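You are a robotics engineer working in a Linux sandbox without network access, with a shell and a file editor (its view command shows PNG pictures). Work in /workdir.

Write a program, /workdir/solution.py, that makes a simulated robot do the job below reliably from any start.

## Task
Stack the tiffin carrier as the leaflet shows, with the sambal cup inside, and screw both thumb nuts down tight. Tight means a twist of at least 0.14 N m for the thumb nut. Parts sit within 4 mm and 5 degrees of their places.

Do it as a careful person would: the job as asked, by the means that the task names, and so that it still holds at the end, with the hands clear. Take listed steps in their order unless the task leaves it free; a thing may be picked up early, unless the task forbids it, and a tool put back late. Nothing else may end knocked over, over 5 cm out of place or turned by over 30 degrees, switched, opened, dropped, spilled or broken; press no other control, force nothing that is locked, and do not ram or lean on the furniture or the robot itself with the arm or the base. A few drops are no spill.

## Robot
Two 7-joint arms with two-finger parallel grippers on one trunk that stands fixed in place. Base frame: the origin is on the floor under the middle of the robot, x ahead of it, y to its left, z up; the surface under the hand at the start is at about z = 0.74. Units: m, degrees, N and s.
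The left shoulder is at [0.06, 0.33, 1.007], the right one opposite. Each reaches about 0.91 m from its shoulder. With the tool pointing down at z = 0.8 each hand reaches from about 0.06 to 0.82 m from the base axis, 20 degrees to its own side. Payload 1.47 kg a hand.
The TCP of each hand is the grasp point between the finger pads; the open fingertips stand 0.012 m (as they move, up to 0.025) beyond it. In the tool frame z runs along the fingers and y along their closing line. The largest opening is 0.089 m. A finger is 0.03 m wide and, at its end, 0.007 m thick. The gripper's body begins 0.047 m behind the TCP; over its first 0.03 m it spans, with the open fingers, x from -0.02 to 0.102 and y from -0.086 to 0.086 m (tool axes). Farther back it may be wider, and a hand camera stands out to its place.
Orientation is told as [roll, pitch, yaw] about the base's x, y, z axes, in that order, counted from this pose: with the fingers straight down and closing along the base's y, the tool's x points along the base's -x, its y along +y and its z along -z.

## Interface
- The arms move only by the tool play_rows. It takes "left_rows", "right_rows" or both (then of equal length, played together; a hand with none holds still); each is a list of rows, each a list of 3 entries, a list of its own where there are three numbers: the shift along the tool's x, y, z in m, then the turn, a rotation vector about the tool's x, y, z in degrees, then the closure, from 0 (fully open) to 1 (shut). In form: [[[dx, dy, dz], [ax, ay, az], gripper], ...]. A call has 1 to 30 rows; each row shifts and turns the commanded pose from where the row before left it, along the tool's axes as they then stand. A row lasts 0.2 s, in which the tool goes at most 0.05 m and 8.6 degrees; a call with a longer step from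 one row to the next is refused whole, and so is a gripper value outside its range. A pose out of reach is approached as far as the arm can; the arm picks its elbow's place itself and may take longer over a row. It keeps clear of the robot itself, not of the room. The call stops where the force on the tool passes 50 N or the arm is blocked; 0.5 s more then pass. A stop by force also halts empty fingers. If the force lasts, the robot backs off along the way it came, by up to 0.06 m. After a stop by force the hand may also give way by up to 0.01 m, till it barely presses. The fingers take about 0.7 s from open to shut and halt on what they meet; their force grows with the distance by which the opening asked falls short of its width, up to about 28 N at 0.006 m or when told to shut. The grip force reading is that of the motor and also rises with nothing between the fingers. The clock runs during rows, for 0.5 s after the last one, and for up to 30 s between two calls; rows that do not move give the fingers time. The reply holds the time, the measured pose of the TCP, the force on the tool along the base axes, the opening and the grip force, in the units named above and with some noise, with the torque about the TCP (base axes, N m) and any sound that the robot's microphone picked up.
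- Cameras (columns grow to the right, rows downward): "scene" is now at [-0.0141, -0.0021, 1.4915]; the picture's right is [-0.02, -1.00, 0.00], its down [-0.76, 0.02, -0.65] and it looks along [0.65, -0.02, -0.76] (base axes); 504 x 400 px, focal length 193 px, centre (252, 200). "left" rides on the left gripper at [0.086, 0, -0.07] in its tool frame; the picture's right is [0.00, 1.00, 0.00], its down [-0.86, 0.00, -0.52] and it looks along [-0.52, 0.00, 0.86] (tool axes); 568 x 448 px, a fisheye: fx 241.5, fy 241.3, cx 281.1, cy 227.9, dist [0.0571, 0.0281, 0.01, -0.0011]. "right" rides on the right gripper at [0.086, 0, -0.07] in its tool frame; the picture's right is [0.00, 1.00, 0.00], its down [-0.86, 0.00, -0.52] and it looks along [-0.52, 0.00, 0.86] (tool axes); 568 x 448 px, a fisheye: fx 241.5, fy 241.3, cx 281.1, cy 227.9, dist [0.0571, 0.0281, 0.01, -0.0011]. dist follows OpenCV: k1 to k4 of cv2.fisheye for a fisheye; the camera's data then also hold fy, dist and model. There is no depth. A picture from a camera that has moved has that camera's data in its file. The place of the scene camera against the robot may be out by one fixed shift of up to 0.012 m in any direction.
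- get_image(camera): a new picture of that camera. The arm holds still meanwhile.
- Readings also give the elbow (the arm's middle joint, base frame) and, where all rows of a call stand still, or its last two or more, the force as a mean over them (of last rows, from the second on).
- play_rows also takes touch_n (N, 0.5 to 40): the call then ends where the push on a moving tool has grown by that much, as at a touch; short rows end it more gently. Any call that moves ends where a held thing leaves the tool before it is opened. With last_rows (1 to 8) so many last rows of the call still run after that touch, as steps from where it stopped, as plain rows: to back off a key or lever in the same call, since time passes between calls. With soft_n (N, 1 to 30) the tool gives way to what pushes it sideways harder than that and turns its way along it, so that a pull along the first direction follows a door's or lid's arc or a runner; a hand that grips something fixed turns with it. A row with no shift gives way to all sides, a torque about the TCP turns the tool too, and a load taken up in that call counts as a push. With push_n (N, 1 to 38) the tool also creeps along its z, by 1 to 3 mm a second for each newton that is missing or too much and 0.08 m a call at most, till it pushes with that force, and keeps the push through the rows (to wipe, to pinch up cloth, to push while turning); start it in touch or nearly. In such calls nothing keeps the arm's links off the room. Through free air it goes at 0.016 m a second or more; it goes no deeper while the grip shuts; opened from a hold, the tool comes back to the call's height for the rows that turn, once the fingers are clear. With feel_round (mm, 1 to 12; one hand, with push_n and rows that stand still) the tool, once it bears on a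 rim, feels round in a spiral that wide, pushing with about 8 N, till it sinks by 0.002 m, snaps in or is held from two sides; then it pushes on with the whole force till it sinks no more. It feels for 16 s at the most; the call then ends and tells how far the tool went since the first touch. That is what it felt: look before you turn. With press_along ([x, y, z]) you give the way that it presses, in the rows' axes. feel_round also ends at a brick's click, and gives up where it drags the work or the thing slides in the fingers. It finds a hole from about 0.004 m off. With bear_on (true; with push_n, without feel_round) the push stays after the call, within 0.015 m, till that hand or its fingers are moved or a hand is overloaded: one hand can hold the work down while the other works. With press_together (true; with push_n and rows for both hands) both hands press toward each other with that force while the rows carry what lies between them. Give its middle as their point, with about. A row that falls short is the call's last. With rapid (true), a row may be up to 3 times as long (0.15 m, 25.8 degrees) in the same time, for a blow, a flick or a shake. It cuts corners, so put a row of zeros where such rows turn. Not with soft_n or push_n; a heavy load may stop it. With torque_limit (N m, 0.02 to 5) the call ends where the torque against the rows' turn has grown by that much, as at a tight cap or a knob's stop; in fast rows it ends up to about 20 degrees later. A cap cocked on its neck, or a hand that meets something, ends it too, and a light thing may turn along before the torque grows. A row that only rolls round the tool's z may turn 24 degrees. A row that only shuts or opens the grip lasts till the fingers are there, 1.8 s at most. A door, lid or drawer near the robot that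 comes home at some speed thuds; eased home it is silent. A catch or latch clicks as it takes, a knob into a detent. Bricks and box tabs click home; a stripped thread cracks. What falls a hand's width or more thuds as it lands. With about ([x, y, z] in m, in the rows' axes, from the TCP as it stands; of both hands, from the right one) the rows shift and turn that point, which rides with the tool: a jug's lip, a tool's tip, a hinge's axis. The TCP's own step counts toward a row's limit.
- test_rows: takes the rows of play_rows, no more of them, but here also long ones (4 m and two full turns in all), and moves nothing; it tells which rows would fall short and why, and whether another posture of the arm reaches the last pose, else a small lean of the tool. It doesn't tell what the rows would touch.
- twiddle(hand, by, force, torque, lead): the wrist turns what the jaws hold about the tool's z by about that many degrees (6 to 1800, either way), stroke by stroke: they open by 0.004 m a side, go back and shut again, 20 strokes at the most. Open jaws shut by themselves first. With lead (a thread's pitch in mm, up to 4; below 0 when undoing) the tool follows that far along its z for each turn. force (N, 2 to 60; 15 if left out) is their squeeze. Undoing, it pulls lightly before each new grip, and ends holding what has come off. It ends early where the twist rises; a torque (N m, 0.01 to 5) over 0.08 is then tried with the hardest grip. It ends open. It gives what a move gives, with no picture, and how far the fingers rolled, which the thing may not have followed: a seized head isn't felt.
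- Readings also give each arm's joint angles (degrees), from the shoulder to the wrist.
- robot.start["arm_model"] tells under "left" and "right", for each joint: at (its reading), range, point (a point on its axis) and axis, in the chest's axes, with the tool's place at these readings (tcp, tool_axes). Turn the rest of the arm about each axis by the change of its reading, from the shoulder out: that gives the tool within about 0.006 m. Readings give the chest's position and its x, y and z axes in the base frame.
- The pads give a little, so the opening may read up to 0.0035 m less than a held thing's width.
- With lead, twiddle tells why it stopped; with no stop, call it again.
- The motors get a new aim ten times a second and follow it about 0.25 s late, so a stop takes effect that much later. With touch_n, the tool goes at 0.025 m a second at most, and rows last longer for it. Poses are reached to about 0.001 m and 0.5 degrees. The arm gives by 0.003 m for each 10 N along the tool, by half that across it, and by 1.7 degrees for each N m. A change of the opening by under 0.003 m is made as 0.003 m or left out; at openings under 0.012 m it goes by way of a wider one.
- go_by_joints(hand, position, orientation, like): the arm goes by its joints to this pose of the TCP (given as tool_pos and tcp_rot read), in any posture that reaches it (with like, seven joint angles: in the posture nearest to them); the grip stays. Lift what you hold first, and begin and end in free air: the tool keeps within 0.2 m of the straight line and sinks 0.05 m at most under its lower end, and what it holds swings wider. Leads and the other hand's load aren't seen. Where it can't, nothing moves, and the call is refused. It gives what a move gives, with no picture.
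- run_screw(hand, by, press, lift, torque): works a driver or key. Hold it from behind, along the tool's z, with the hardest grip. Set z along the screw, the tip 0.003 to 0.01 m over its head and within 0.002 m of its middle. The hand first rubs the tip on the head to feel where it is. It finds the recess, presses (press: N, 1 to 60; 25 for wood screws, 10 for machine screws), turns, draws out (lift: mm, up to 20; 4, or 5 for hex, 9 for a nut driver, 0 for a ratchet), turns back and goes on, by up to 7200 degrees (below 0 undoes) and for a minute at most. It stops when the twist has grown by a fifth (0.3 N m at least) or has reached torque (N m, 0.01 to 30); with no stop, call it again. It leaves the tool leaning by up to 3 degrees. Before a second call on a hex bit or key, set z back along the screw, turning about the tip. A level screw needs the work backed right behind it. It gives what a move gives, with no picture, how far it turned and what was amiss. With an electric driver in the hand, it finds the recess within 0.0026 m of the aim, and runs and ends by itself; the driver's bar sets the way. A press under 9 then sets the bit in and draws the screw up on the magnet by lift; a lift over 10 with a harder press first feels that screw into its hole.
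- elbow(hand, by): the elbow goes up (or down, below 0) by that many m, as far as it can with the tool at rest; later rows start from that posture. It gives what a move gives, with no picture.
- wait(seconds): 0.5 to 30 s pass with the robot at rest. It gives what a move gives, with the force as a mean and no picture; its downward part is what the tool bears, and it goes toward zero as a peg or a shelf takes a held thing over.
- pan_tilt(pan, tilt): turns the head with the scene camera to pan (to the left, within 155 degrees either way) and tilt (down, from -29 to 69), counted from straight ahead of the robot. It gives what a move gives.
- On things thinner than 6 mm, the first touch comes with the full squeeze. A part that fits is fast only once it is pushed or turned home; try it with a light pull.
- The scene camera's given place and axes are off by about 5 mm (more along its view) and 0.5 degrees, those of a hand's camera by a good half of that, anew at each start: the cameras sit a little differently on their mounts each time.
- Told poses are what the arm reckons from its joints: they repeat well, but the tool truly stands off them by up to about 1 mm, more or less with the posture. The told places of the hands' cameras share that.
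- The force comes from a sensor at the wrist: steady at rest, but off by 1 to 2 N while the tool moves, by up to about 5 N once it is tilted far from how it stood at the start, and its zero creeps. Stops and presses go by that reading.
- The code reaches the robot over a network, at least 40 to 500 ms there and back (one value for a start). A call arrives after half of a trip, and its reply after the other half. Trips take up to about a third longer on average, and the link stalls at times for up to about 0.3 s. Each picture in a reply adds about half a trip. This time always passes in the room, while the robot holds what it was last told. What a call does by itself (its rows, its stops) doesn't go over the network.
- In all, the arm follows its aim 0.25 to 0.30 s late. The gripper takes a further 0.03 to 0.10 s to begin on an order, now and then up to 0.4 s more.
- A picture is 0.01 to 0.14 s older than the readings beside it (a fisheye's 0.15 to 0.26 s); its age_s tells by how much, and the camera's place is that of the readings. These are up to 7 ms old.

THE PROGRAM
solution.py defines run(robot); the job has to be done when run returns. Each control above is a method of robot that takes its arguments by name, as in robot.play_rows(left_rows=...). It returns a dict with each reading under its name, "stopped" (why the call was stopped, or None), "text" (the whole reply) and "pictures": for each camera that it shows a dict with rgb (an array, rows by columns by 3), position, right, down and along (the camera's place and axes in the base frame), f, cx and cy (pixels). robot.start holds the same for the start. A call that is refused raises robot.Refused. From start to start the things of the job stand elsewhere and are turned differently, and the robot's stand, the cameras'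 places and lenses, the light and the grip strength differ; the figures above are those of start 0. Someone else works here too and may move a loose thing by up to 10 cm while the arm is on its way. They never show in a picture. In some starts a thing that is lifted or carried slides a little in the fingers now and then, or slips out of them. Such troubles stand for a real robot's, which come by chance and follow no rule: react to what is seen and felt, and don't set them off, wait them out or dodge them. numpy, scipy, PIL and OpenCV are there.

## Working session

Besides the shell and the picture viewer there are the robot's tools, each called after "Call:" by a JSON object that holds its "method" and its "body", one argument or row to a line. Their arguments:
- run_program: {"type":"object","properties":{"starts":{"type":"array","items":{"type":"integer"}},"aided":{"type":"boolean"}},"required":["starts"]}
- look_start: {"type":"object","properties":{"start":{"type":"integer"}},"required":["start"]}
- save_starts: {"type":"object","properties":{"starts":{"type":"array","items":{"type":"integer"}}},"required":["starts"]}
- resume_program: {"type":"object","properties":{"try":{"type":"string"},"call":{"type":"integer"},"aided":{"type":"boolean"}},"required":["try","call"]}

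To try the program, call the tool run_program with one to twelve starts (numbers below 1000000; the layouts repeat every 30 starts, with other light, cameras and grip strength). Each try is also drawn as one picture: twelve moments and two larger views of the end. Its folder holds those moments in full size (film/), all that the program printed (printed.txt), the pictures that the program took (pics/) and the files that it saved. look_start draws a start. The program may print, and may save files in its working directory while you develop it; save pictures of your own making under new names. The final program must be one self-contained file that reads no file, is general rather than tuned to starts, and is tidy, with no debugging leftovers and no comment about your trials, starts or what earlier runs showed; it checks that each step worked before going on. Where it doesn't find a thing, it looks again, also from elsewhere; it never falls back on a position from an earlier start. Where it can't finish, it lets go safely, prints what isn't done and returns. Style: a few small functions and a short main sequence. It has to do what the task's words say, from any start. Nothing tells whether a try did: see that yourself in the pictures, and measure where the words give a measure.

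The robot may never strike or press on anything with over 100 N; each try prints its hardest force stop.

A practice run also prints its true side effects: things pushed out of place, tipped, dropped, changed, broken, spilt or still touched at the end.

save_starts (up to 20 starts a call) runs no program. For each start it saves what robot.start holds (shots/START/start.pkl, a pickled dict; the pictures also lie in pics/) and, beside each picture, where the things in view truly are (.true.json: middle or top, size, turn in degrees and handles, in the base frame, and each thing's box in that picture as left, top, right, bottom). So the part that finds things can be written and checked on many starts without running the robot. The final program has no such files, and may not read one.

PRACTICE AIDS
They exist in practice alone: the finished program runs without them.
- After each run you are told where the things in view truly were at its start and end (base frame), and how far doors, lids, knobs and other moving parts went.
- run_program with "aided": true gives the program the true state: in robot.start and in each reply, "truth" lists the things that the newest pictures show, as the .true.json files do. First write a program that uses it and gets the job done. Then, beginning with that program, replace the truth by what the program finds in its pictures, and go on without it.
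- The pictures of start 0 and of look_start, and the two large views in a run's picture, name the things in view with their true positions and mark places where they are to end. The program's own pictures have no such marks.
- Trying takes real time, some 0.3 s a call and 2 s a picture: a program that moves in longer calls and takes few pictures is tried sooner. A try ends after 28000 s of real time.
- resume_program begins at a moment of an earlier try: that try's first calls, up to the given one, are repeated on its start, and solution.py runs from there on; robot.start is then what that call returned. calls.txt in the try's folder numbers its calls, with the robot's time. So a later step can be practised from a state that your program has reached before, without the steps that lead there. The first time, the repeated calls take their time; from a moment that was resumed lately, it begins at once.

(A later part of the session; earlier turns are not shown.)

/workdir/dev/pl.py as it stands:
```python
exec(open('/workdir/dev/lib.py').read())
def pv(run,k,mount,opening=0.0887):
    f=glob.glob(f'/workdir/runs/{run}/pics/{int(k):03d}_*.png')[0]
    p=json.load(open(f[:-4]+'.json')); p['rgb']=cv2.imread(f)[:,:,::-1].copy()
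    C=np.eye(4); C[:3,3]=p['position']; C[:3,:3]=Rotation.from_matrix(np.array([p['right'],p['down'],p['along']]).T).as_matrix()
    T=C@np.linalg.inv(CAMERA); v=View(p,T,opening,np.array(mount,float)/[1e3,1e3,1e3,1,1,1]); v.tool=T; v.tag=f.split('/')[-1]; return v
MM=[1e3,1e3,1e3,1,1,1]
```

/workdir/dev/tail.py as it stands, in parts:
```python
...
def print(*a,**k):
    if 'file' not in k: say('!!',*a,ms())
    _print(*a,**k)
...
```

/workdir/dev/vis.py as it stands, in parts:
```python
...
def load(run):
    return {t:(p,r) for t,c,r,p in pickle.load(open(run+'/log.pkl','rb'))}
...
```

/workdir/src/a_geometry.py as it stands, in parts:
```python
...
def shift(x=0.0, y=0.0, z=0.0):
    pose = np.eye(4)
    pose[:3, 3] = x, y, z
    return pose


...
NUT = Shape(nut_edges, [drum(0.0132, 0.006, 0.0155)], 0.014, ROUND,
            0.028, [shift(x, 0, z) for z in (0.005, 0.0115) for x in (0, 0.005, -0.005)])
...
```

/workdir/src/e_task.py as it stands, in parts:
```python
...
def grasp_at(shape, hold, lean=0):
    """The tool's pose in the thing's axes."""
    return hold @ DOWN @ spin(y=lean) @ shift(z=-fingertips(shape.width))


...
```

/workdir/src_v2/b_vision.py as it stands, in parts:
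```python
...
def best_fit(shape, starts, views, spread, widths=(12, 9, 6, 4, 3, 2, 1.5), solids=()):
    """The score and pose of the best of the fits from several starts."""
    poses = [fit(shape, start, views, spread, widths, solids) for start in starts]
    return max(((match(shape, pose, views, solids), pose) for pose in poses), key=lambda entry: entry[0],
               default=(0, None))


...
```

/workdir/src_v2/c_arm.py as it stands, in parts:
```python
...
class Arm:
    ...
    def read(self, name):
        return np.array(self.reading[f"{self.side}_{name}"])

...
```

View /tmp/a.png

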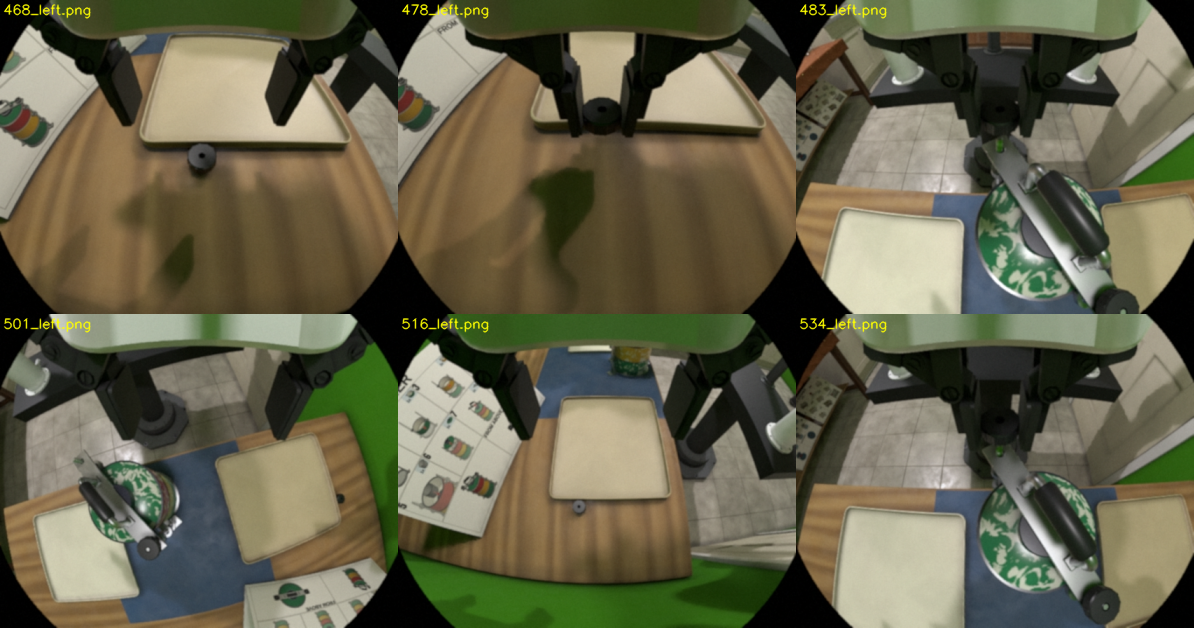

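View /tmp/e.png

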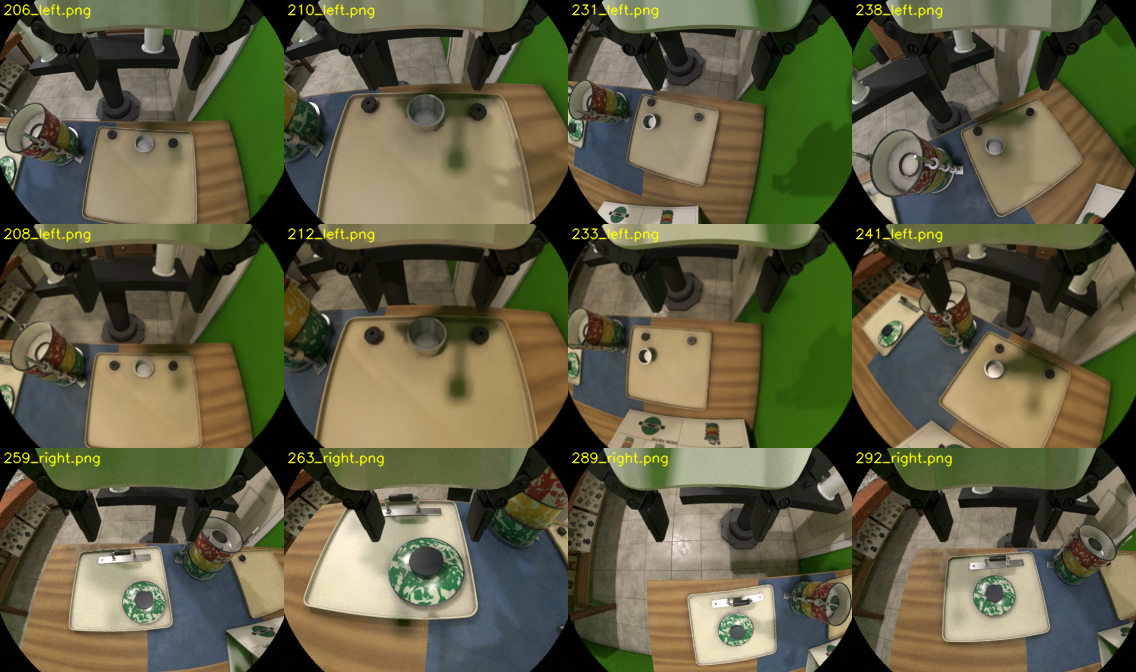

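```bash
cd /workdir && python3 - <<'E'
import glob,json,numpy as np,itertools
for r in sorted(glob.glob('runs/03[34]_*')+glob.glob('runs/043_*')):
    L=[l.split() for l in open(r+'/calls.txt')]
    fs=sorted(glob.glob(r+'/pics/*.json'),key=lambda f:int(f.split('/')[-1].split('_')[0]))
    z=[round(json.load(open(f))['position'][2]*100) for f in fs]
    o=[]
    for i,a in enumerate(z):
        if a in (87,88) :
            n=0
            while z[i+1+n] in (106,107) or (n==0 and z[i+1+n]==108): n+=1
            o.append(n)
    print(r[-4:],o,end=' | ')
E
echo; for r in runs/03[01]_* runs/040_*; do grep -A30 "took .* thumb nut" $r/dev.txt | grep -E "inhand|lower|took" | awk -v r=${r:5} '{print r,$0}' ; done > /tmp/nuts.txt; grep -c "lower True" /tmp/nuts.txt; grep -c "lower False" /tmp/nuts.txt; grep -B2 -A2 "lower False" /tmp/nuts.txt | cut -c1-150 | head -90
```

```text
1000 [1, 2] | 1001 [1, 1] | 1002 [1, 1] | 1003 [1, 1] | 1004 [1, 1] | 1005 [1, 1] | 1006 [1, 1] | 1007 [1, 1] | 1008 [1, 1] | 1009 [1, 1] | 1010 [1, 1] | 1011 [1, 1] | 1012 [1, 1] | 1013 [] | 1014 [2, 1] | 1015 [1, 1] | 1016 [1, 1] | 1017 [3, 2] | 1018 [3, 1] | 1019 [1, 1] | 1020 [1, 1] | 1021 [1, 1] | 1022 [1, 2] | 1023 [2, 1] | 1024 [1, 1] | 1025 [2, 1] | 1026 [1, 1] | 1027 [1, 1] | 1028 [1, 1, 1] | 1029 [5, 1] | 1030 [1, 1] | 1031 [4, 2] | 1032 [1, 1] | 1033 [1, 1] | 1034 [5, 2] | 1035 [1, 1] | 
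56
89
031_start252 #315  inhand 56hand [-0.3  1.9 -2.8 -0.4 -0.1  0. ] err(0.6 0.1 -2.5 y0.0) [0.55]
031_start252 #320  inhand 57hand [-0.8  1.1 -1.1 -0.5 -0.4  0. ] err(-0.4 -0.8 -3.8 y0.0) [0.61]
031_start252 #327  lower False [ 0.1  0.1 22.5  0.1  0.2  0. ] [-0.3  0.4  0.2]
031_start252 #329  inhand 58hand [ 1.3 -2.1  2.2 -0.2 -0.2  0. ] err(1.0 0.5 -0.6 y0.0) [0.63]
031_start252 #336  lower False [-0.6 -0.3 22.8 -0.2 -0.   0. ] [-0.3  0.6  0.1]
031_start252 #338  inhand 59hand [-0.1  0.2 -0.2 -0.  -0.2 -0. ] err(1.3 0.2 -1.4 y0.0) [0.65]
031_start252 #345  lower False [-0.2 -0.4 23.  -0.2 -0.2  0. ] [-0.2  0.6  0.3]
031_start252 #347  inhand 60hand [-0. -0.  0.  0.  0.  0.] err(1.5 0.7 -1.2 y0.0) [0.66]
031_start252 #353  lower False [ 0.3  0.7 22.2  0.2 -0.2  0. ] [-0.1  0.4  0.1]
031_start252 #355  inhand 61hand [ 0.1 -0.2  0.2 -0.  -0.1 -0. ] err(1.6 0.1 -0.6 y0.0) [0.62]
031_start252 #362  lower False [ 0.  -0.4 22.8  0.  -0.2 -0.1] [0.  0.7 0.5]
031_start252 #364  inhand 62hand [-0.2  0.3 -0.4 -0.1 -0.1 -0. ] err(1.4 -0.1 -1.4 y0.0) [0.63]
031_start252 #371  lower False [-0.1 -0.2 22.1  0.2 -0.3  0. ] [0.  0.4 0.1]
031_start252 #373  inhand 63hand [ 0.3 -0.5  0.6  0.1 -0.   0. ] err(1.3 0.4 -0.9 y0.0) [0.65]
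031_start252 #380  lower False [ 0.2 -0.5 23.4 -0.2  0.  -0.1] [-0.1  0.5  0.2]
031_start252 #382  inhand 64hand [-1.1  1.9 -2.  -0.7 -0.7 -0. ] err(-0.1 -0.4 -3.7 y0.0) [0.59]
031_start252 #388  lower False [-0.5  0.3 22.7  0.3  0.1  0.3] [-0.2  0.3  0.3]
031_start252 #390  inhand 65hand [ 0.9 -1.3  1.2 -0.9 -0.6  0. ] err(0.8 -0.5 -2.0 y0.0) [0.61]
031_start252 #396  lower False [ 0.5  0.4 22.8  0.  -0.4  0. ] [-0.1  0.5  0.2]
031_start252 #398  inhand 66hand [ 0.1 -0.3  0.2 -0.6 -0.3 -0. ] err(0.3 -0.3 -2.1 y0.0) [0.61]
031_start252 #405  lower False [-1.  -0.5 23.   0.1  0.2 -0.3] [ 0.   0.1 -0.5]
031_start252 #407  inhand 67hand [-0.5  1.  -1.  -0.4 -0.1  0. ] err(-0.1 -1.1 -2.6 y0.0) [0.61]
031_start252 #414  lower False [ 0.3 -0.3 22.9 -0.1  0.1 -0.1] [-0.3  0.2  0.3]
031_start252 #416  inhand 68hand [ 0.7 -1.3  1.1 -0.5 -0.3  0. ] err(0.9 -0.4 -1.1 y0.0) [0.64]
031_start252 #423  lower False [ 0.4  0.4 22.8  0.3 -0.  -0.1] [0.2 0.2 0.5]
031_start252 #425  inhand 69hand [ 0.1 -0.3  0.1 -0.3 -0.2 -0. ] err(0.8 -0.3 -1.3 y0.0) [0.63]
031_start252 #431  lower False [-0.4  0.1 22.5  0.1  0.2 -0.1] [-0.3  0.3  0.1]
031_start252 #433  inhand 70hand [ 0.1 -0.1  0.1 -0.2 -0.1  0. ] err(1.4 0.4 -1.2 y0.0) [0.65]
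031_start252 #440  lower False [-0.3  0.  22.6 -0.1  0.3 -0.1] [-0.2  0.5  0.1]
031_start252 #491  took first thumb nut left (-2.5 4.3 29.7 y120.0 t0.0) 0.0274
031_start252 #494  inhand 79hand [-1.3  1.1 -2.9  0.1 -0.1  0. ] err(-0.2 -0.4 -2.0 y0.0) [0.54]
031_start252 #499  inhand 80hand [-0.1  0.2 -0.1 -0.7 -0.7  0. ] err(0.4 0.0 -2.4 y0.0) [0.54]
031_start252 #506  lower False [-0.7 -0.  22.4  0.2 -0.4  0.1] [0.  0.5 0.1]
031_start252 #508  inhand 81hand [ 0.1 -0.   0.1 -0.4 -0.4 -0. ] err(-0.2 -0.0 -2.3 y0.0) [0.58]
031_start252 #515  lower False [-0.   0.1 22.9  0.1  0.4 -0.3] [-0.3  0.7 -0.1]
031_start252 #517  inhand 82hand [ 0.6 -0.9  0.7 -0.7 -0.5  0. ] err(0.9 0.5 -1.5 y0.0) [0.55]
031_start252 #524  lower False [ 0.1  0.3 23.1  0.3  0.1 -0.2] [0.  0.5 0.3]
031_start252 #526  inhand 83hand [ 0.3 -0.7  0.6 -0.5 -0.3  0. ] err(1.3 0.5 -0.7 y0.0) [0.58]
031_start252 #533  lower False [-0.7  0.7 22.4 -0.  -0.1  0.1] [ 0.   0.7 -0.3]
031_start252 #535  inhand 84hand [-0.   0.1 -0.2 -0.3 -0.1 -0. ] err(1.3 0.3 -0.7 y0.0) [0.57]
031_start252 #542  lower False [-0.  -0.2 22.3 -0.  -0.2 -0.1] [-0.3  0.3  0.4]
031_start252 #544  inhand 85hand [-0.8  1.2 -1.1  0.2  0.3 -0. ] err(-0.2 -0.6 -1.6 y0.0) [0.57]
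031_start252 #550  lower False [ 0.3  0.3 21.9  0.   0.1  0. ] [0.1 0.7 0.3]
031_start252 #552  inhand 86hand [ 0.7 -1.3  1.2 -0.3 -0.1  0. ] err(1.4 0.3 0.0 y0.0) [0.59]
031_start252 #555  lower True [-0.3 -0.2 -1.9 -0.3 -0.1  0. ] [-0.2  0.6  0.2]
--
031_start252 #613  inhand 95hand [-0.2 -1.1 -2.2  0.2  0.3  0. ] err(0.2 0.5 -2.0 y0.0) [0.55]
031_start252 #618  inhand 96hand [-0.2 -0.3 -0.4 -0.1 -0.  -0. ] err(0.3 -0.0 -2.9 y0.0) [0.62]
031_start252 #625  lower False [-0.  -0.8 21.4 -0.2 -0.1  0.1] [ 0.5  0.5 -0.7]
031_start252 #627  inhand 97hand [ 0.  -0.2 -0.  -0.  -0.2  0. ] err(0.9 -0.0 -2.3 y0.0) [0.59]
031_start252 #634  lower False [ 0.2 -0.4 22.7 -0.3 -0.1 -0.1] [0.2 0.5 0. ]
031_start252 #636  inhand 98hand [ 0.  -0.3 -0.4 -0.3 -0.1  0. ] err(0.6 -0.1 -3.7 y0.0) [0.57]
031_start252 #643  lower False [-0.5 -0.5 23.1 -0.4 -0.4  0. ] [-0.1  0.3  0.6]
031_start252 #645  inhand 99hand [ 0.  -0.3 -0.2 -0.4 -0.1  0. ] err(0.1 0.1 -3.3 y0.0) [0.65]
031_start252 #652  lower False [ 0.2  0.3 23.   0.1 -0.1  0. ] [ 0.3  0.4 -0.2]
031_start252 #654  inhand 100hand [-0.1 -0.1 -0.1 -0.1 -0.1 -0. ] err(0.5 0.7 -3.3 y0.0) [0.6]
031_start252 #657  lower True [-0.2  0.3 -4.  -0.2  0.  -0.1] [ 0.3 -0.1  0. ]
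--
031_start253 #398  inhand 68hand [ 0.1 -0.4  0.3  0.1 -0.  -0. ] err(0.5 0.6 0.7 y0.0) [0.66]
031_start253 #403  inhand 69hand [ 0.2 -0.1  0.2  0.   0.  -0. ] err(0.2 -0.5 -0.0 y0.0) [0.62]
031_start253 #410  lower False [ 0.6 -0.7 22.5 -0.1 -0.2  0. ] [ 0.  -0.5  0. ]
031_start253 #412  inhand 70hand [-0.  0.  0.  0. -0. -0.] err(0.2 -0.8 0.4 y0.0) [0.62]
031_start253 #419  lower False [-0.3 -0.5 21.9 -0.2 -0.   0.1] [ 0.4 -0.2  0.3]
031_start253 #421  inhand 71hand [-0.1  0.  -0.2  0.1  0.2 -0. ] err(-0.3 0.4 0.1 y0.0) [0.59]
031_start253 #427  lower False [ 0.  -0.2 21.7  0.  -0.   0.1] [ 0.3 -0.1  0.2]
031_start253 #429  inhand 72hand [-0.6  0.  -0.5 -0.   0.4 -0. ] err(-0.0 0.2 -0.2 y0.0) [0.62]
031_start253 #436  lower False [ 0.4  0.2 23.  -0.3  0.3  0.1] [ 0.5 -0.4  0.9]
031_start253 #438  inhand 73hand [ 0.4 -0.   0.4  0.   0.1  0. ] err(0.1 0.2 0.5 y0.0) [0.61]
031_start253 #444  lower False [-0.5 -0.6 22.4 -0.1 -0.  -0.1] [ 0.1 -0.5  0.5]
031_start253 #446  inhand 74hand [0.2 0.  0.2 0.1 0.  0. ] err(-0.4 -0.4 -0.0 y0.0) [0.59]
031_start253 #453  lower False [ 0.  -0.9 22.2 -0.1 -0.1 -0.1] [ 0.2 -0.8  0.8]
031_start253 #455  inhand 75hand [ 0.3  0.   0.5  0.  -0.  -0. ] err(0.6 0.1 1.4 y0.0) [0.62]
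031_start253 #460  lower True [ 1.   0.4  0.1  0.1 -0.4 -0.1] [ 1.5 -3.1  1. ]
--
031_start254 #310  inhand 56hand [-0.6 -1.2 -1.5  0.1 -0.3 -0. ] err(1.4 -1.2 -1.3 y0.0) [0.62]
031_start254 #315  inhand 57hand [-0.7 -0.1 -0.4  0.1 -1.  -0. ] err(0.1 -1.4 -1.9 y0.0) [0.69]
031_start254 #322  lower False [-0.2 -0.2 22.9  0.   0.1  0.1] [-0.3  0.7  0.5]
031_start254 #324  inhand 58hand [-0.4 -0.  -0.4  0.  -0.3 -0. ] err(-0.6 -1.1 -1.7 y0.0) [0.69]
031_start254 #330  lower False [-0.2  0.1 23.1 -0.1 -0.1 -0.3] [0.  0.9 0.3]
031_start254 #332  inhand 59hand [-0.3 -0.  -0.3 -0.1 -0.2  0. ] err(-1.4 -1.2 -2.4 y0.0) [0.66]
031_start254 #339  lower False [-0.9 -0.3 22.9  0.2 -0.3 -0.3] [-0.4  0.7  0.2]
031_start254 #341  inhand 60hand [ 0.1  0.  -0.   0.  -0.3 -0. ] err(-0.7 -0.8 -1.7 y0.0) [0.68]
031_start254 #348  lower False [-0.6 -1.2 22.8 -0.2  0.   0. ] [-0.2  0.6  0. ]
031_start254 #350  inhand 61hand [ 1.4  0.1  1.2  0.  -0.5  0. ] err(-0.3 -1.1 -1.1 y0.0) [0.67]
031_start254 #355  lower True [ 1.1  0.8 -2.  -0.  -0.2  0.1] [ 2.4  0.2 -0.4]
--
031_start254 #416  inhand 70hand [ 0.5 -2.4 -2.6  0.1  0.   0. ] err(0.3 -1.8 -2.8 y0.0) [0.59]
031_start254 #421  inhand 71hand [ 0.   0.5  0.3  0.1 -0.   0. ] err(-0.3 -0.0 -1.9 y0.0) [0.58]
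031_start254 #428  lower False [-0.1 -0.3 23.1 -0.1  0.   0.1] [-0.2  1.1  1.2]
031_start254 #430  inhand 72hand [-0.   0.3  0.2  0.3 -0.  -0. ] err(-0.2 0.1 -1.9 y0.0) [0.6]
```

```bash
cd /workdir && python3 - <<'E'
import glob,cv2,numpy as np
rows=[]
for s,ks in ((1029,(380,385,394,420,500)),(1031,(387,392,401,419,501)),(1034,(379,384,393,420,500))):
    row=[]
    for k in ks:
        im=cv2.imread(glob.glob(f'runs/043_start{s}/pics/{k:03d}_*.png')[0])[::-1,::-1][110:250,216:356]
        im=(255*(im/255.)**0.6).astype(np.uint8)
        im=cv2.resize(im,None,fx=1.8,fy=1.8,interpolation=cv2.INTER_CUBIC); cv2.putText(im,f'{s} {k}',(3,14),0,.45,(0,255,255),1,cv2.LINE_AA); row.append(im)
    rows.append(np.hstack(row))
cv2.imwrite('/tmp/a.png',np.vstack(rows))
E
```

```text
(no output)
```

View /tmp/a.png

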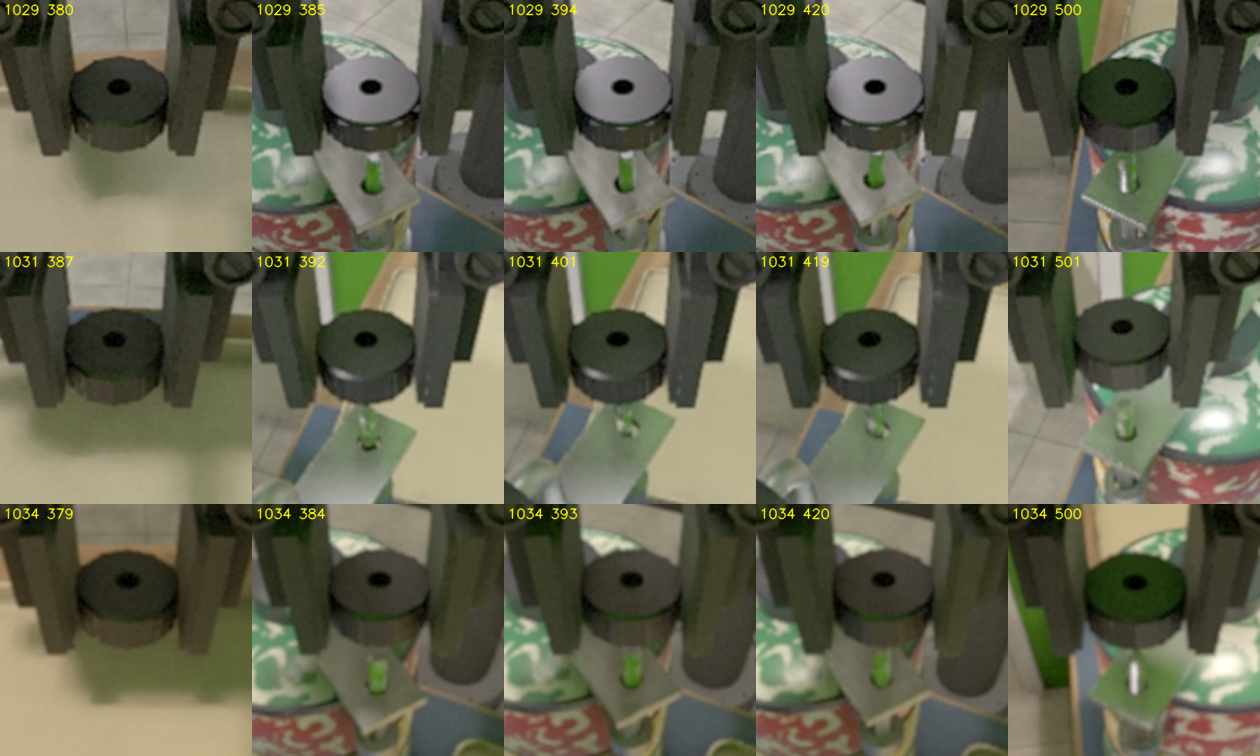

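```bash
cd /workdir && cat > dev/t49.py <<'E'
exec(open('/workdir/dev/pl.py').read())
for f in 'c_arm','d_find','e_task': exec(open(f'/workdir/src/{f}.py').read())
from multiprocessing import Pool
def job(r):
    fs=sorted(glob.glob(r+'/pics/*.json'),key=lambda f:int(f.split('/')[-1].split('_')[0]))
    z=[round(json.load(open(f))['position'][2]*100) for f in fs]; out=[]
    for i,a in enumerate(z):
        if a not in (87,88): continue
        held=np.linalg.inv(grasp_at(NUT,NUT.holds[0])); o=[]
        for j in (i,i+1):
            v=pv(r.split('/')[-1],int(fs[j].split('/')[-1].split('_')[0]),[0]*6,0.028)
            slides=[v.tool@shift(x,0,zz)@held for x in (0,-0.005,0.005) for zz in (0,0.006)]
            s,p=best_fit(NUT,slides,[v],[.004,.004,.004,1,1,0]); h=np.linalg.inv(v.tool)@p
            o.append((round(float(s),2),((h-held)[:3,3]*1e3).round(1))); held=h
        out.append((o[1][0],r[-4:],v.tag,o[0][0],o[1][1]))
    return out
if __name__=='__main__':
    with Pool(2) as p: R=sum(p.map(job,sorted(glob.glob('/workdir/runs/03[034]_*')+glob.glob('/workdir/runs/04[03]_*')+glob.glob('/workdir/runs/029_*'))),[])
    R.sort(key=lambda e:e[0]); print(len(R))
    for r in R[:14]: print(*r)
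    print(np.percentile([r[0] for r in R],[10,50,90]), np.percentile([r[3] for r in R],[0,10,50,90]))
    for r in sorted(R,key=lambda e:-np.hypot(*e[4][:2]))[:10]: print(*r)
E
OMP_NUM_THREADS=1 python3 dev/t49.py
```

```text
104
0.24 1028 483_left.png 0.63 [-1.4  0.1  0.7]
0.33 t248 429_left.png 0.68 [-3.4  0.2  2.7]
0.37 1013 391_left.png 0.57 [ 0.2  0.1 -0.7]
0.4 1028 534_left.png 0.66 [-0.8 -0.   1. ]
0.41 1012 422_left.png 0.52 [ 0.7  0.  -0.8]
0.44 1000 432_left.png 0.72 [ 0.5  0.1 -0.8]
0.47 t250 447_left.png 0.71 [-1.  -0.1  0.4]
0.47 1008 428_left.png 0.68 [ 0.8  0.1 -0.7]
0.47 1014 1318_left.png 0.61 [-0.4  0.1  0.7]
0.47 1013 468_left.png 0.48 [ 0.7  0.1 -0.7]
0.48 1016 433_left.png 0.6 [-0.4 -0.1  0.4]
0.5 1019 405_left.png 0.7 [-0.2  0.2 -0.3]
0.51 1012 489_left.png 0.65 [ 0.4 -0.  -0.7]
0.52 t247 475_left.png 0.69 [ 0.1  0.2 -2.4]
[0.486 0.605 0.707] [0.43  0.533 0.64  0.71 ]
0.59 1027 395_left.png 0.64 [-4.  -0.   3.7]
0.33 t248 429_left.png 0.68 [-3.4  0.2  2.7]
0.66 1003 386_left.png 0.6 [-2.5 -0.   2. ]
0.67 1023 387_left.png 0.71 [-2.5  0.   2.3]
0.53 1026 434_left.png 0.52 [ 2.2 -0.  -1.8]
0.58 1018 457_left.png 0.54 [-1.6 -0.2  1.6]
0.64 1033 374_left.png 0.55 [-1.5  0.2  1.1]
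0.64 1031 392_left.png 0.62 [-1.5  0.1  1.7]
0.63 t246 395_left.png 0.63 [-1.4  0.2  1.1]
0.24 1028 483_left.png 0.63 [-1.4  0.1  0.7]
```

Call:
{"method": "run_program", "body": {
  "starts": [1036,1037,1038,1039,1040,1041,1042,1043,1044,1045,1046,1047],
  "aided": false
}}

```text
start 1036: the program ran to its end; ended at 1015 s after 443 calls; force stops 0; side effects: none; picture: runs/044_start1036/film.png
truly, at the start (base frame, m): carrier frame middle [0.599, 0.1, 0.847], turned 103.0 degrees; green tiffin tin middle [0.66, -0.268, 0.773], turned 0.0 degrees; yellow tiffin tin middle [0.664, 0.447, 0.773], turned -2.0 degrees; red tiffin tin middle [0.659, 0.297, 0.773], turned -2.0 degrees; sambal cup middle [0.542, 0.376, 0.761], turned 178.0 degrees; tiffin lid middle [0.685, -0.125, 0.76], turned 180.0 degrees; carrying handle middle [0.535, -0.18, 0.769], turned -90.0 degrees; thumb nut middle [0.534, 0.461, 0.752], turned 178.0 degrees; thumb nut middle [0.535, 0.26, 0.752], turned 175.0 degrees; beige tray middle [0.627, 0.373, 0.747], turned -92.0 degrees
truly, at the end (base frame, m): carrier frame middle [0.565, 0.064, 0.847], turned 101.0 degrees; green tiffin tin middle [0.566, 0.065, 0.774], turned 161.0 degrees; yellow tiffin tin middle [0.565, 0.064, 0.826], turned -79.0 degrees; red tiffin tin middle [0.566, 0.063, 0.878], turned -79.0 degrees; tiffin lid middle [0.566, 0.064, 0.917], turned 158.0 degrees; carrying handle middle [0.566, 0.063, 0.958], turned -79.0 degrees; thumb nut middle [0.581, -0.012, 0.946], turned 120.0 degrees; thumb nut middle [0.55, 0.141, 0.946], turned 23.0 degrees; beige tray middle [0.627, 0.373, 0.747], turned -92.0 degrees; cream tray middle [0.63, -0.2, 0.747], turned -90.0 degrees
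The carrier is stacked and both thumb nuts are tight.

start 1037: the program ran to its end; ended at 1116 s after 478 calls; force stops 0; side effects: none; picture: runs/044_start1037/film.png
truly, at the start (base frame, m): carrier frame middle [0.651, -0.027, 0.847], turned -25.0 degrees; green tiffin tin middle [0.727, -0.364, 0.773], turned -1.0 degrees; yellow tiffin tin middle [0.71, 0.341, 0.773], turned -5.0 degrees; red tiffin tin middle [0.698, 0.191, 0.773], turned -5.0 degrees; sambal cup middle [0.584, 0.276, 0.761], turned 175.0 degrees; tiffin lid middle [0.755, -0.222, 0.76], turned 179.0 degrees; carrying handle middle [0.604, -0.273, 0.769], turned -91.0 degrees; thumb nut middle [0.581, 0.361, 0.752], turned 175.0 degrees; thumb nut middle [0.54, 0.148, 0.752], turned 0.0 degrees
truly, at the end (base frame, m): carrier frame middle [0.592, -0.013, 0.847], turned 58.0 degrees; green tiffin tin middle [0.594, -0.013, 0.774], turned 58.0 degrees; yellow tiffin tin middle [0.594, -0.013, 0.826], turned 58.0 degrees; red tiffin tin middle [0.593, -0.014, 0.878], turned 58.0 degrees; tiffin lid middle [0.593, -0.013, 0.917], turned -152.0 degrees; carrying handle middle [0.593, -0.013, 0.958], turned 58.0 degrees; thumb nut middle [0.551, -0.079, 0.946], turned 87.0 degrees; thumb nut middle [0.634, 0.053, 0.946], turned 63.0 degrees; beige tray middle [0.669, 0.269, 0.747], turned -95.0 degrees; cream tray middle [0.699, -0.295, 0.747], turned -91.0 degrees
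truly, parts that move: hall door lever turns from 0 (shut) to 40 (open) degrees: -0 at the start, -0 to -0 on the way, -0 at the end
Trouble: the handle is not where it was seen
Trouble: the handle does not sit in its place
The carrier is stacked and both thumb nuts are tight.

start 1038: the program ran to its end; ended at 1153 s after 439 calls; force stops 0; side effects: none; picture: runs/044_start1038/film.png
truly, at the start (base frame, m): carrier frame middle [0.601, 0.079, 0.847], turned 154.0 degrees; green tiffin tin middle [0.66, -0.268, 0.773], turned 0.0 degrees; yellow tiffin tin middle [0.653, 0.439, 0.773], turned 7.0 degrees; red tiffin tin middle [0.671, 0.29, 0.773], turned 7.0 degrees; sambal cup middle [0.543, 0.35, 0.761], turned -173.0 degrees; tiffin lid middle [0.685, -0.125, 0.76], turned 180.0 degrees; carrying handle middle [0.535, -0.18, 0.769], turned -90.0 degrees; thumb nut middle [0.523, 0.433, 0.752], turned -173.0 degrees; thumb nut middle [0.543, 0.264, 0.752], turned -173.0 degrees; beige tray middle [0.627, 0.36, 0.747], turned -83.0 degrees; cream tray middle [0.63, -0.2, 0.747], turned -90.0 degrees
truly, at the end (base frame, m): carrier frame middle [0.56, 0.071, 0.847], turned 151.0 degrees; green tiffin tin middle [0.56, 0.069, 0.774], turned -29.0 degrees; yellow tiffin tin middle [0.559, 0.07, 0.826], turned -29.0 degrees; red tiffin tin middle [0.561, 0.071, 0.878], turned -29.0 degrees; tiffin lid middle [0.561, 0.072, 0.917], turned -149.0 degrees; carrying handle middle [0.56, 0.071, 0.958], turned 151.0 degrees; thumb nut middle [0.628, 0.033, 0.946], turned 150.0 degrees; thumb nut middle [0.492, 0.109, 0.946], turned 151.0 degrees; beige tray middle [0.627, 0.36, 0.747], turned -83.0 degrees; cream tray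 middle [0.63, -0.2, 0.747], turned -90.0 degrees
The carrier is stacked and both thumb nuts are tight.

start 1039: the program ran to its end; ended at 1097 s after 472 calls; force stops 0; side effects: none; picture: runs/044_start1039/film.png
truly, at the start (base frame, m): carrier frame middle [0.595, 0.015, 0.847], turned -98.0 degrees; green tiffin tin middle [0.61, -0.318, 0.773], turned 0.0 degrees; yellow tiffin tin middle [0.606, 0.384, 0.773], turned 1.0 degrees; red tiffin tin middle [0.609, 0.234, 0.773], turned 1.0 degrees; sambal cup middle [0.488, 0.307, 0.761], turned -179.0 degrees; tiffin lid middle [0.635, -0.175, 0.76], turned 180.0 degrees; carrying handle middle [0.485, -0.23, 0.769], turned -90.0 degrees; thumb nut middle [0.476, 0.392, 0.752], turned -179.0 degrees; thumb nut middle [0.479, 0.222, 0.752], turned -179.0 degrees; beige tray middle [0.573, 0.309, 0.747], turned -89.0 degrees; cream tray middle [0.58, -0.25, 0.747], turned -90.0 degrees
truly, at the end (base frame, m): carrier frame middle [0.595, 0.016, 0.847], turned -97.0 degrees; green tiffin tin middle [0.594, 0.016, 0.774], turned 83.0 degrees; yellow tiffin tin middle [0.596, 0.016, 0.826], turned 83.0 degrees; red tiffin tin middle [0.596, 0.015, 0.878], turned 83.0 degrees; tiffin lid middle [0.596, 0.016, 0.917], turned -152.0 degrees; carrying handle middle [0.595, 0.016, 0.958], turned -98.0 degrees; thumb nut middle [0.605, 0.093, 0.946], turned 113.0 degrees; thumb nut middle [0.585, -0.062, 0.946], turned 113.0 degrees; beige tray middle [0.573, 0.309, 0.747], turned -89.0 degrees; cream tray middle [0.58, -0.25, 0.747], turned -90.0 degrees
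Trouble: stopped in row 1 (right hand): the held thing left the tool; the commanded pose is now the measured one
Trouble: the lid does not sit in its place
The carrier is stacked and both thumb nuts are tight.

start 1040: the program ran to its end; ended at 1096 s after 445 calls; force stops 0; side effects: none; picture: runs/044_start1040/film.png
truly, at the start (base frame, m): carrier frame middle [0.608, 0.084, 0.847], turned 148.0 degrees; green tiffin tin middle [0.662, -0.271, 0.773], turned 1.0 degrees; yellow tiffin tin middle [0.675, 0.448, 0.773], turned 0.0 degrees; red tiffin tin middle [0.674, 0.298, 0.773], turned 0.0 degrees; sambal cup middle [0.555, 0.373, 0.761], turned 180.0 degrees; tiffin lid middle [0.684, -0.128, 0.76], turned -179.0 degrees; carrying handle middle [0.535, -0.186, 0.769], turned -89.0 degrees; thumb nut middle [0.545, 0.458, 0.752], turned 180.0 degrees; thumb nut middle [0.544, 0.288, 0.752], turned 180.0 degrees; cream tray middle [0.63, -0.204, 0.747], turned -89.0 degrees; beige tray middle [0.64, 0.373, 0.747], turned -90.0 degrees
truly, at the end (base frame, m): carrier frame middle [0.551, 0.081, 0.847], turned 143.0 degrees; green tiffin tin middle [0.551, 0.08, 0.774], turned -37.0 degrees; yellow tiffin tin middle [0.553, 0.08, 0.826], turned -37.0 degrees; red tiffin tin middle [0.552, 0.08, 0.878], turned -37.0 degrees; tiffin lid middle [0.552, 0.079, 0.917], turned -158.0 degrees; carrying handle middle [0.552, 0.08, 0.958], turned 143.0 degrees; thumb nut middle [0.614, 0.034, 0.946], turned 143.0 degrees; thumb nut middle [0.489, 0.128, 0.946], turned 143.0 degrees; cream tray middle [0.63, -0.204, 0.747], turned -89.0 degrees; beige tray middle [0.64, 0.373, 0.747], turned -90.0 degrees
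The carrier is stacked and both thumb nuts are tight.

start 1041: the program ran to its end; ended at 1319 s after 519 calls; force stops 0; side effects: none; picture: runs/044_start1041/film.png
truly, at the start (base frame, m): carrier frame middle [0.757, -0.014, 0.847], turned 131.0 degrees; green tiffin tin middle [0.76, -0.368, 0.773], turned 0.0 degrees; yellow tiffin tin middle [0.76, 0.348, 0.773], turned -3.0 degrees; red tiffin tin middle [0.752, 0.198, 0.773], turned -3.0 degrees; sambal cup middle [0.636, 0.279, 0.761], turned 177.0 degrees; tiffin lid middle [0.755, -0.228, 0.76], turned -91.0 degrees; carrying handle middle [0.635, -0.28, 0.769], turned -90.0 degrees; thumb nut middle [0.63, 0.365, 0.752], turned 177.0 degrees; thumb nut middle [0.602, 0.148, 0.752], turned 79.0 degrees; hall door lever middle [0.239, 0.622, 1.021], turned to -0.0 degrees (shut 0.0, open 40.0); cream tray middle [0.73, -0.3, 0.747], turned -90.0 degrees; beige tray middle [0.721, 0.275, 0.747], turned -93.0 degrees
truly, at the end (base frame, m): carrier frame middle [0.635, 0.007, 0.847], turned 63.0 degrees; green tiffin tin middle [0.636, 0.007, 0.774], turned 63.0 degrees; yellow tiffin tin middle [0.636, 0.006, 0.826], turned 62.0 degrees; red tiffin tin middle [0.636, 0.006, 0.878], turned 63.0 degrees; tiffin lid middle [0.636, 0.006, 0.917], turned -58.0 degrees; carrying handle middle [0.636, 0.006, 0.958], turned -117.0 degrees; thumb nut middle [0.671, 0.076, 0.946], turned -147.0 degrees; thumb nut middle [0.599, -0.062, 0.946], turned -96.0 degrees; beige tray middle [0.721, 0.275, 0.747], turned -93.0 degrees; cream tray middle [0.73, -0.3, 0.747], turned -90.0 degrees; hall door lever middle [0.239, 0.622, 1.021], turned to -0.0 degrees (shut 0.0,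 open 40.0)
truly, parts that move: hall door lever turns from 0 (shut) to 40 (open) degrees: -0 at the start, -0 to -0 on the way, -0 at the end
Trouble: the fingers do not close on the first thumb nut
Trouble: the first thumb nut does not sit in its place
The carrier is stacked and both thumb nuts are tight.

start 1042: the program ran to its end; ended at 1150 s after 437 calls; force stops 0; side effects: none; picture: runs/044_start1042/film.png
truly, at the start (base frame, m): carrier frame middle [0.646, 0.014, 0.847], turned -22.0 degrees; green tiffin tin middle [0.667, -0.32, 0.773], turned 0.0 degrees; yellow tiffin tin middle [0.661, 0.391, 0.773], turned 5.0 degrees; red tiffin tin middle [0.674, 0.242, 0.773], turned 5.0 degrees; sambal cup middle [0.548, 0.306, 0.761], turned -175.0 degrees; tiffin lid middle [0.692, -0.177, 0.76], turned 180.0 degrees; carrying handle middle [0.542, -0.232, 0.769], turned -90.0 degrees; thumb nut middle [0.531, 0.39, 0.752], turned -175.0 degrees; thumb nut middle [0.546, 0.22, 0.752], turned -175.0 degrees; beige tray middle [0.633, 0.314, 0.747], turned -85.0 degrees
truly, at the end (base frame, m): carrier frame middle [0.555, 0.063, 0.847], turned -18.0 degrees; green tiffin tin middle [0.556, 0.063, 0.774], turned -19.0 degrees; yellow tiffin tin middle [0.556, 0.062, 0.826], turned -18.0 degrees; red tiffin tin middle [0.556, 0.063, 0.878], turned -18.0 degrees; tiffin lid middle [0.557, 0.064, 0.917], turned -168.0 degrees; carrying handle middle [0.556, 0.062, 0.958], turned 162.0 degrees; thumb nut middle [0.629, 0.039, 0.946], turned -179.0 degrees; thumb nut middle [0.481, 0.087, 0.946], turned 72.0 degrees; cream tray middle [0.637, -0.252, 0.747], turned -90.0 degrees; beige tray middle [0.633, 0.314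, 0.747], turned -85.0 degrees
The carrier is stacked and both thumb nuts are tight.

start 1043: the program ran to its end; ended at 1018 s after 446 calls; force stops 0; side effects: none; picture: runs/044_start1043/film.png
truly, at the start (base frame, m): carrier frame middle [0.673, 0.013, 0.847], turned 176.0 degrees; green tiffin tin middle [0.693, -0.319, 0.773], turned 2.0 degrees; yellow tiffin tin middle [0.664, 0.383, 0.773], turned 4.0 degrees; red tiffin tin middle [0.673, 0.233, 0.773], turned 4.0 degrees; sambal cup middle [0.549, 0.3, 0.761], turned -176.0 degrees; tiffin lid middle [0.713, -0.175, 0.76], turned -178.0 degrees; carrying handle middle [0.565, -0.236, 0.769], turned -88.0 degrees; thumb nut middle [0.533, 0.384, 0.752], turned -176.0 degrees; thumb nut middle [0.544, 0.215, 0.752], turned -176.0 degrees; beige tray middle [0.634, 0.306, 0.747], turned -86.0 degrees; cream tray middle [0.661, -0.252, 0.747], turned -88.0 degrees
truly, at the end (base frame, m): carrier frame middle [0.559, 0.064, 0.847], turned 180.0 degrees; green tiffin tin middle [0.56, 0.064, 0.774], turned -1.0 degrees; yellow tiffin tin middle [0.56, 0.064, 0.826], turned 0.0 degrees; red tiffin tin middle [0.56, 0.064, 0.878], turned -1.0 degrees; tiffin lid middle [0.56, 0.065, 0.917], turned -147.0 degrees; carrying handle middle [0.56, 0.064, 0.958], turned 180.0 degrees; thumb nut middle [0.637, 0.064, 0.946], turned 150.0 degrees; thumb nut middle [0.481, 0.065, 0.946], turned 60.0 degrees; beige tray middle [0.634, 0.306, 0.747], turned -86.0 degrees; cream tray middle [0.661, -0.252, 0.747], turned -88.0 degrees
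The carrier is stacked and both thumb nuts are tight.

start 1044: the program ran to its end; ended at 1484 s after 653 calls; force stops 0; side effects: none; picture: runs/044_start1044/film.png
truly, at the start (base frame, m): carrier frame middle [0.634, 0.068, 0.847], turned 98.0 degrees; green tiffin tin middle [0.672, -0.272, 0.773], turned 0.0 degrees; yellow tiffin tin middle [0.665, 0.445, 0.773], turned 0.0 degrees; red tiffin tin middle [0.665, 0.295, 0.773], turned 0.0 degrees; sambal cup middle [0.545, 0.37, 0.761], turned 180.0 degrees; tiffin lid middle [0.697, -0.129, 0.76], turned -180.0 degrees; carrying handle middle [0.553, -0.243, 0.769], turned 87.0 degrees; thumb nut middle [0.579, 0.539, 0.748], turned 39.0 degrees; thumb nut middle [0.533, 0.243, 0.752], turned -98.0 degrees; cream tray middle [0.642, -0.204, 0.747], turned -90.0 degrees; beige tray middle [0.63, 0.37, 0.747], turned -90.0 degrees
truly, at the end (base frame, m): carrier frame middle [0.566, 0.067, 0.847], turned 91.0 degrees; green tiffin tin middle [0.567, 0.066, 0.774], turned 91.0 degrees; yellow tiffin tin middle [0.566, 0.065, 0.826], turned -89.0 degrees; red tiffin tin middle [0.567, 0.065, 0.878], turned -89.0 degrees; tiffin lid middle [0.567, 0.066, 0.917], turned -149.0 degrees; carrying handle middle [0.567, 0.066, 0.958], turned 91.0 degrees; thumb nut middle [0.568, -0.011, 0.946], turned -107.0 degrees; thumb nut middle [0.565, 0.145, 0.946], turned 110.0 degrees; beige tray middle [0.63, 0.37, 0.747], turned -90.0 degrees; cream tray middle [0.642, -0.204, 0.747], turned -90.0 degrees
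The carrier is stacked and both thumb nuts are tight.

start 1045: the program ran to its end; ended at 1130 s after 477 calls; force stops 0; side effects: none; picture: runs/044_start1045/film.png
truly, at the start (base frame, m): carrier frame middle [0.607, -0.004, 0.847], turned 161.0 degrees; green tiffin tin middle [0.66, -0.368, 0.773], turned 0.0 degrees; yellow tiffin tin middle [0.67, 0.348, 0.773], turned 2.0 degrees; red tiffin tin middle [0.674, 0.198, 0.773], turned 2.0 degrees; sambal cup middle [0.552, 0.269, 0.761], turned -178.0 degrees; tiffin lid middle [0.685, -0.225, 0.76], turned 180.0 degrees; carrying handle middle [0.535, -0.28, 0.769], turned -90.0 degrees; thumb nut middle [0.539, 0.354, 0.752], turned -178.0 degrees; thumb nut middle [0.531, 0.148, 0.752], turned -175.0 degrees; beige tray middle [0.637, 0.272, 0.747], turned -88.0 degrees; hall door lever middle [0.139, 0.622, 1.021], turned to -0.0 degrees (shut 0.0, open 40.0)
truly, at the end (base frame, m): carrier frame middle [0.537, 0.023, 0.847], turned 158.0 degrees; green tiffin tin middle [0.537, 0.022, 0.774], turned -22.0 degrees; yellow tiffin tin middle [0.538, 0.024, 0.826], turned -22.0 degrees; red tiffin tin middle [0.538, 0.023, 0.878], turned -22.0 degrees; tiffin lid middle [0.538, 0.023, 0.917], turned -169.0 degrees; carrying handle middle [0.538, 0.023, 0.958], turned 159.0 degrees; thumb nut middle [0.465, 0.052, 0.946], turned 169.0 degrees; thumb nut middle [0.61, -0.006, 0.946], turned 72.0 degrees; cream tray middle [0.63, -0.3, 0.747], turned -90.0 degrees; beige tray middle [0.637, 0.272, 0.747], turned -88.0 degrees
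truly, parts that move: hall door lever turns from 0 (shut) to 40 (open) degrees: -0 at the start, -0 to -0 on the way, -0 at the end
Trouble: the lid does not sit right in the fingers
Trouble: the lid does not sit in its place
The carrier is stacked and both thumb nuts are tight.

start 1046: the program ran to its end; ended at 1197 s after 484 calls; force stops 0; side effects: none; picture: runs/044_start1046/film.png
truly, at the start (base frame, m): carrier frame middle [0.613, -0.061, 0.847], turned -180.0 degrees; green tiffin tin middle [0.68, -0.42, 0.773], turned 10.0 degrees; yellow tiffin tin middle [0.672, 0.297, 0.773], turned -1.0 degrees; red tiffin tin middle [0.668, 0.147, 0.773], turned -1.0 degrees; sambal cup middle [0.55, 0.225, 0.761], turned 179.0 degrees; tiffin lid middle [0.681, -0.275, 0.76], turned -170.0 degrees; carrying handle middle [0.542, -0.354, 0.769], turned -80.0 degrees; thumb nut middle [0.542, 0.31, 0.752], turned 179.0 degrees; thumb nut middle [0.535, 0.103, 0.752], turned -151.0 degrees; beige tray middle [0.635, 0.223, 0.747], turned -91.0 degrees; cream tray middle [0.639, -0.358, 0.747], turned -80.0 degrees
truly, at the end (base frame, m): carrier frame middle [0.57, -0.035, 0.847], turned -132.0 degrees; green tiffin tin middle [0.57, -0.034, 0.774], turned 48.0 degrees; yellow tiffin tin middle [0.57, -0.036, 0.826], turned 48.0 degrees; red tiffin tin middle [0.571, -0.035, 0.878], turned 48.0 degrees; tiffin lid middle [0.571, -0.035, 0.917], turned -162.0 degrees; carrying handle middle [0.57, -0.035, 0.958], turned 48.0 degrees; thumb nut middle [0.622, 0.023, 0.946], turned -162.0 degrees; thumb nut middle [0.518, -0.093, 0.946], turned 19.0 degrees; beige tray middle [0.635, 0.223, 0.747], turned -91.0 degrees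; cream tray middle [0.639, -0.358, 0.747], turned -80.0 degrees
truly, parts that move: hall door lever turns from 0 (shut) to 40 (open) degrees: -0 at the start, -0 to -0 on the way, -0 at the end
Trouble: the fingers do not close on the lid
Trouble: the lid does not sit in its place
The carrier is stacked and both thumb nuts are tight.

start 1047: the program ran to its end; ended at 1157 s after 441 calls; force stops 0; side effects: none; picture: runs/044_start1047/film.png
truly, at the start (base frame, m): carrier frame middle [0.621, 0.003, 0.847], turned -90.0 degrees; green tiffin tin middle [0.618, -0.366, 0.773], turned 3.0 degrees; yellow tiffin tin middle [0.622, 0.339, 0.773], turned 1.0 degrees; red tiffin tin middle [0.624, 0.189, 0.773], turned 1.0 degrees; sambal cup middle [0.503, 0.263, 0.761], turned -179.0 degrees; tiffin lid middle [0.635, -0.222, 0.76], turned -177.0 degrees; carrying handle middle [0.488, -0.285, 0.769], turned -87.0 degrees; thumb nut middle [0.606, 0.44, 0.748], turned -160.0 degrees; thumb nut middle [0.498, 0.142, 0.752], turned -162.0 degrees; cream tray middle [0.584, -0.299, 0.747], turned -87.0 degrees; beige tray middle [0.588, 0.263, 0.747], turned -89.0 degrees
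truly, at the end (base frame, m): carrier frame middle [0.612, 0.005, 0.847], turned -120.0 degrees; green tiffin tin middle [0.613, 0.006, 0.774], turned 60.0 degrees; yellow tiffin tin middle [0.612, 0.005, 0.826], turned 60.0 degrees; red tiffin tin middle [0.612, 0.005, 0.878], turned 60.0 degrees; tiffin lid middle [0.612, 0.005, 0.917], turned -149.0 degrees; carrying handle middle [0.613, 0.005, 0.958], turned -120.0 degrees; thumb nut middle [0.573, -0.063, 0.946], turned 19.0 degrees; thumb nut middle [0.65, 0.073, 0.946], turned -44.0 degrees; cream tray middle [0.584, -0.299, 0.747], turned -87.0 degrees; beige tray middle [0.588, 0.263, 0.747], turned -89.0 degrees
The carrier is stacked and both thumb nuts are tight.
```

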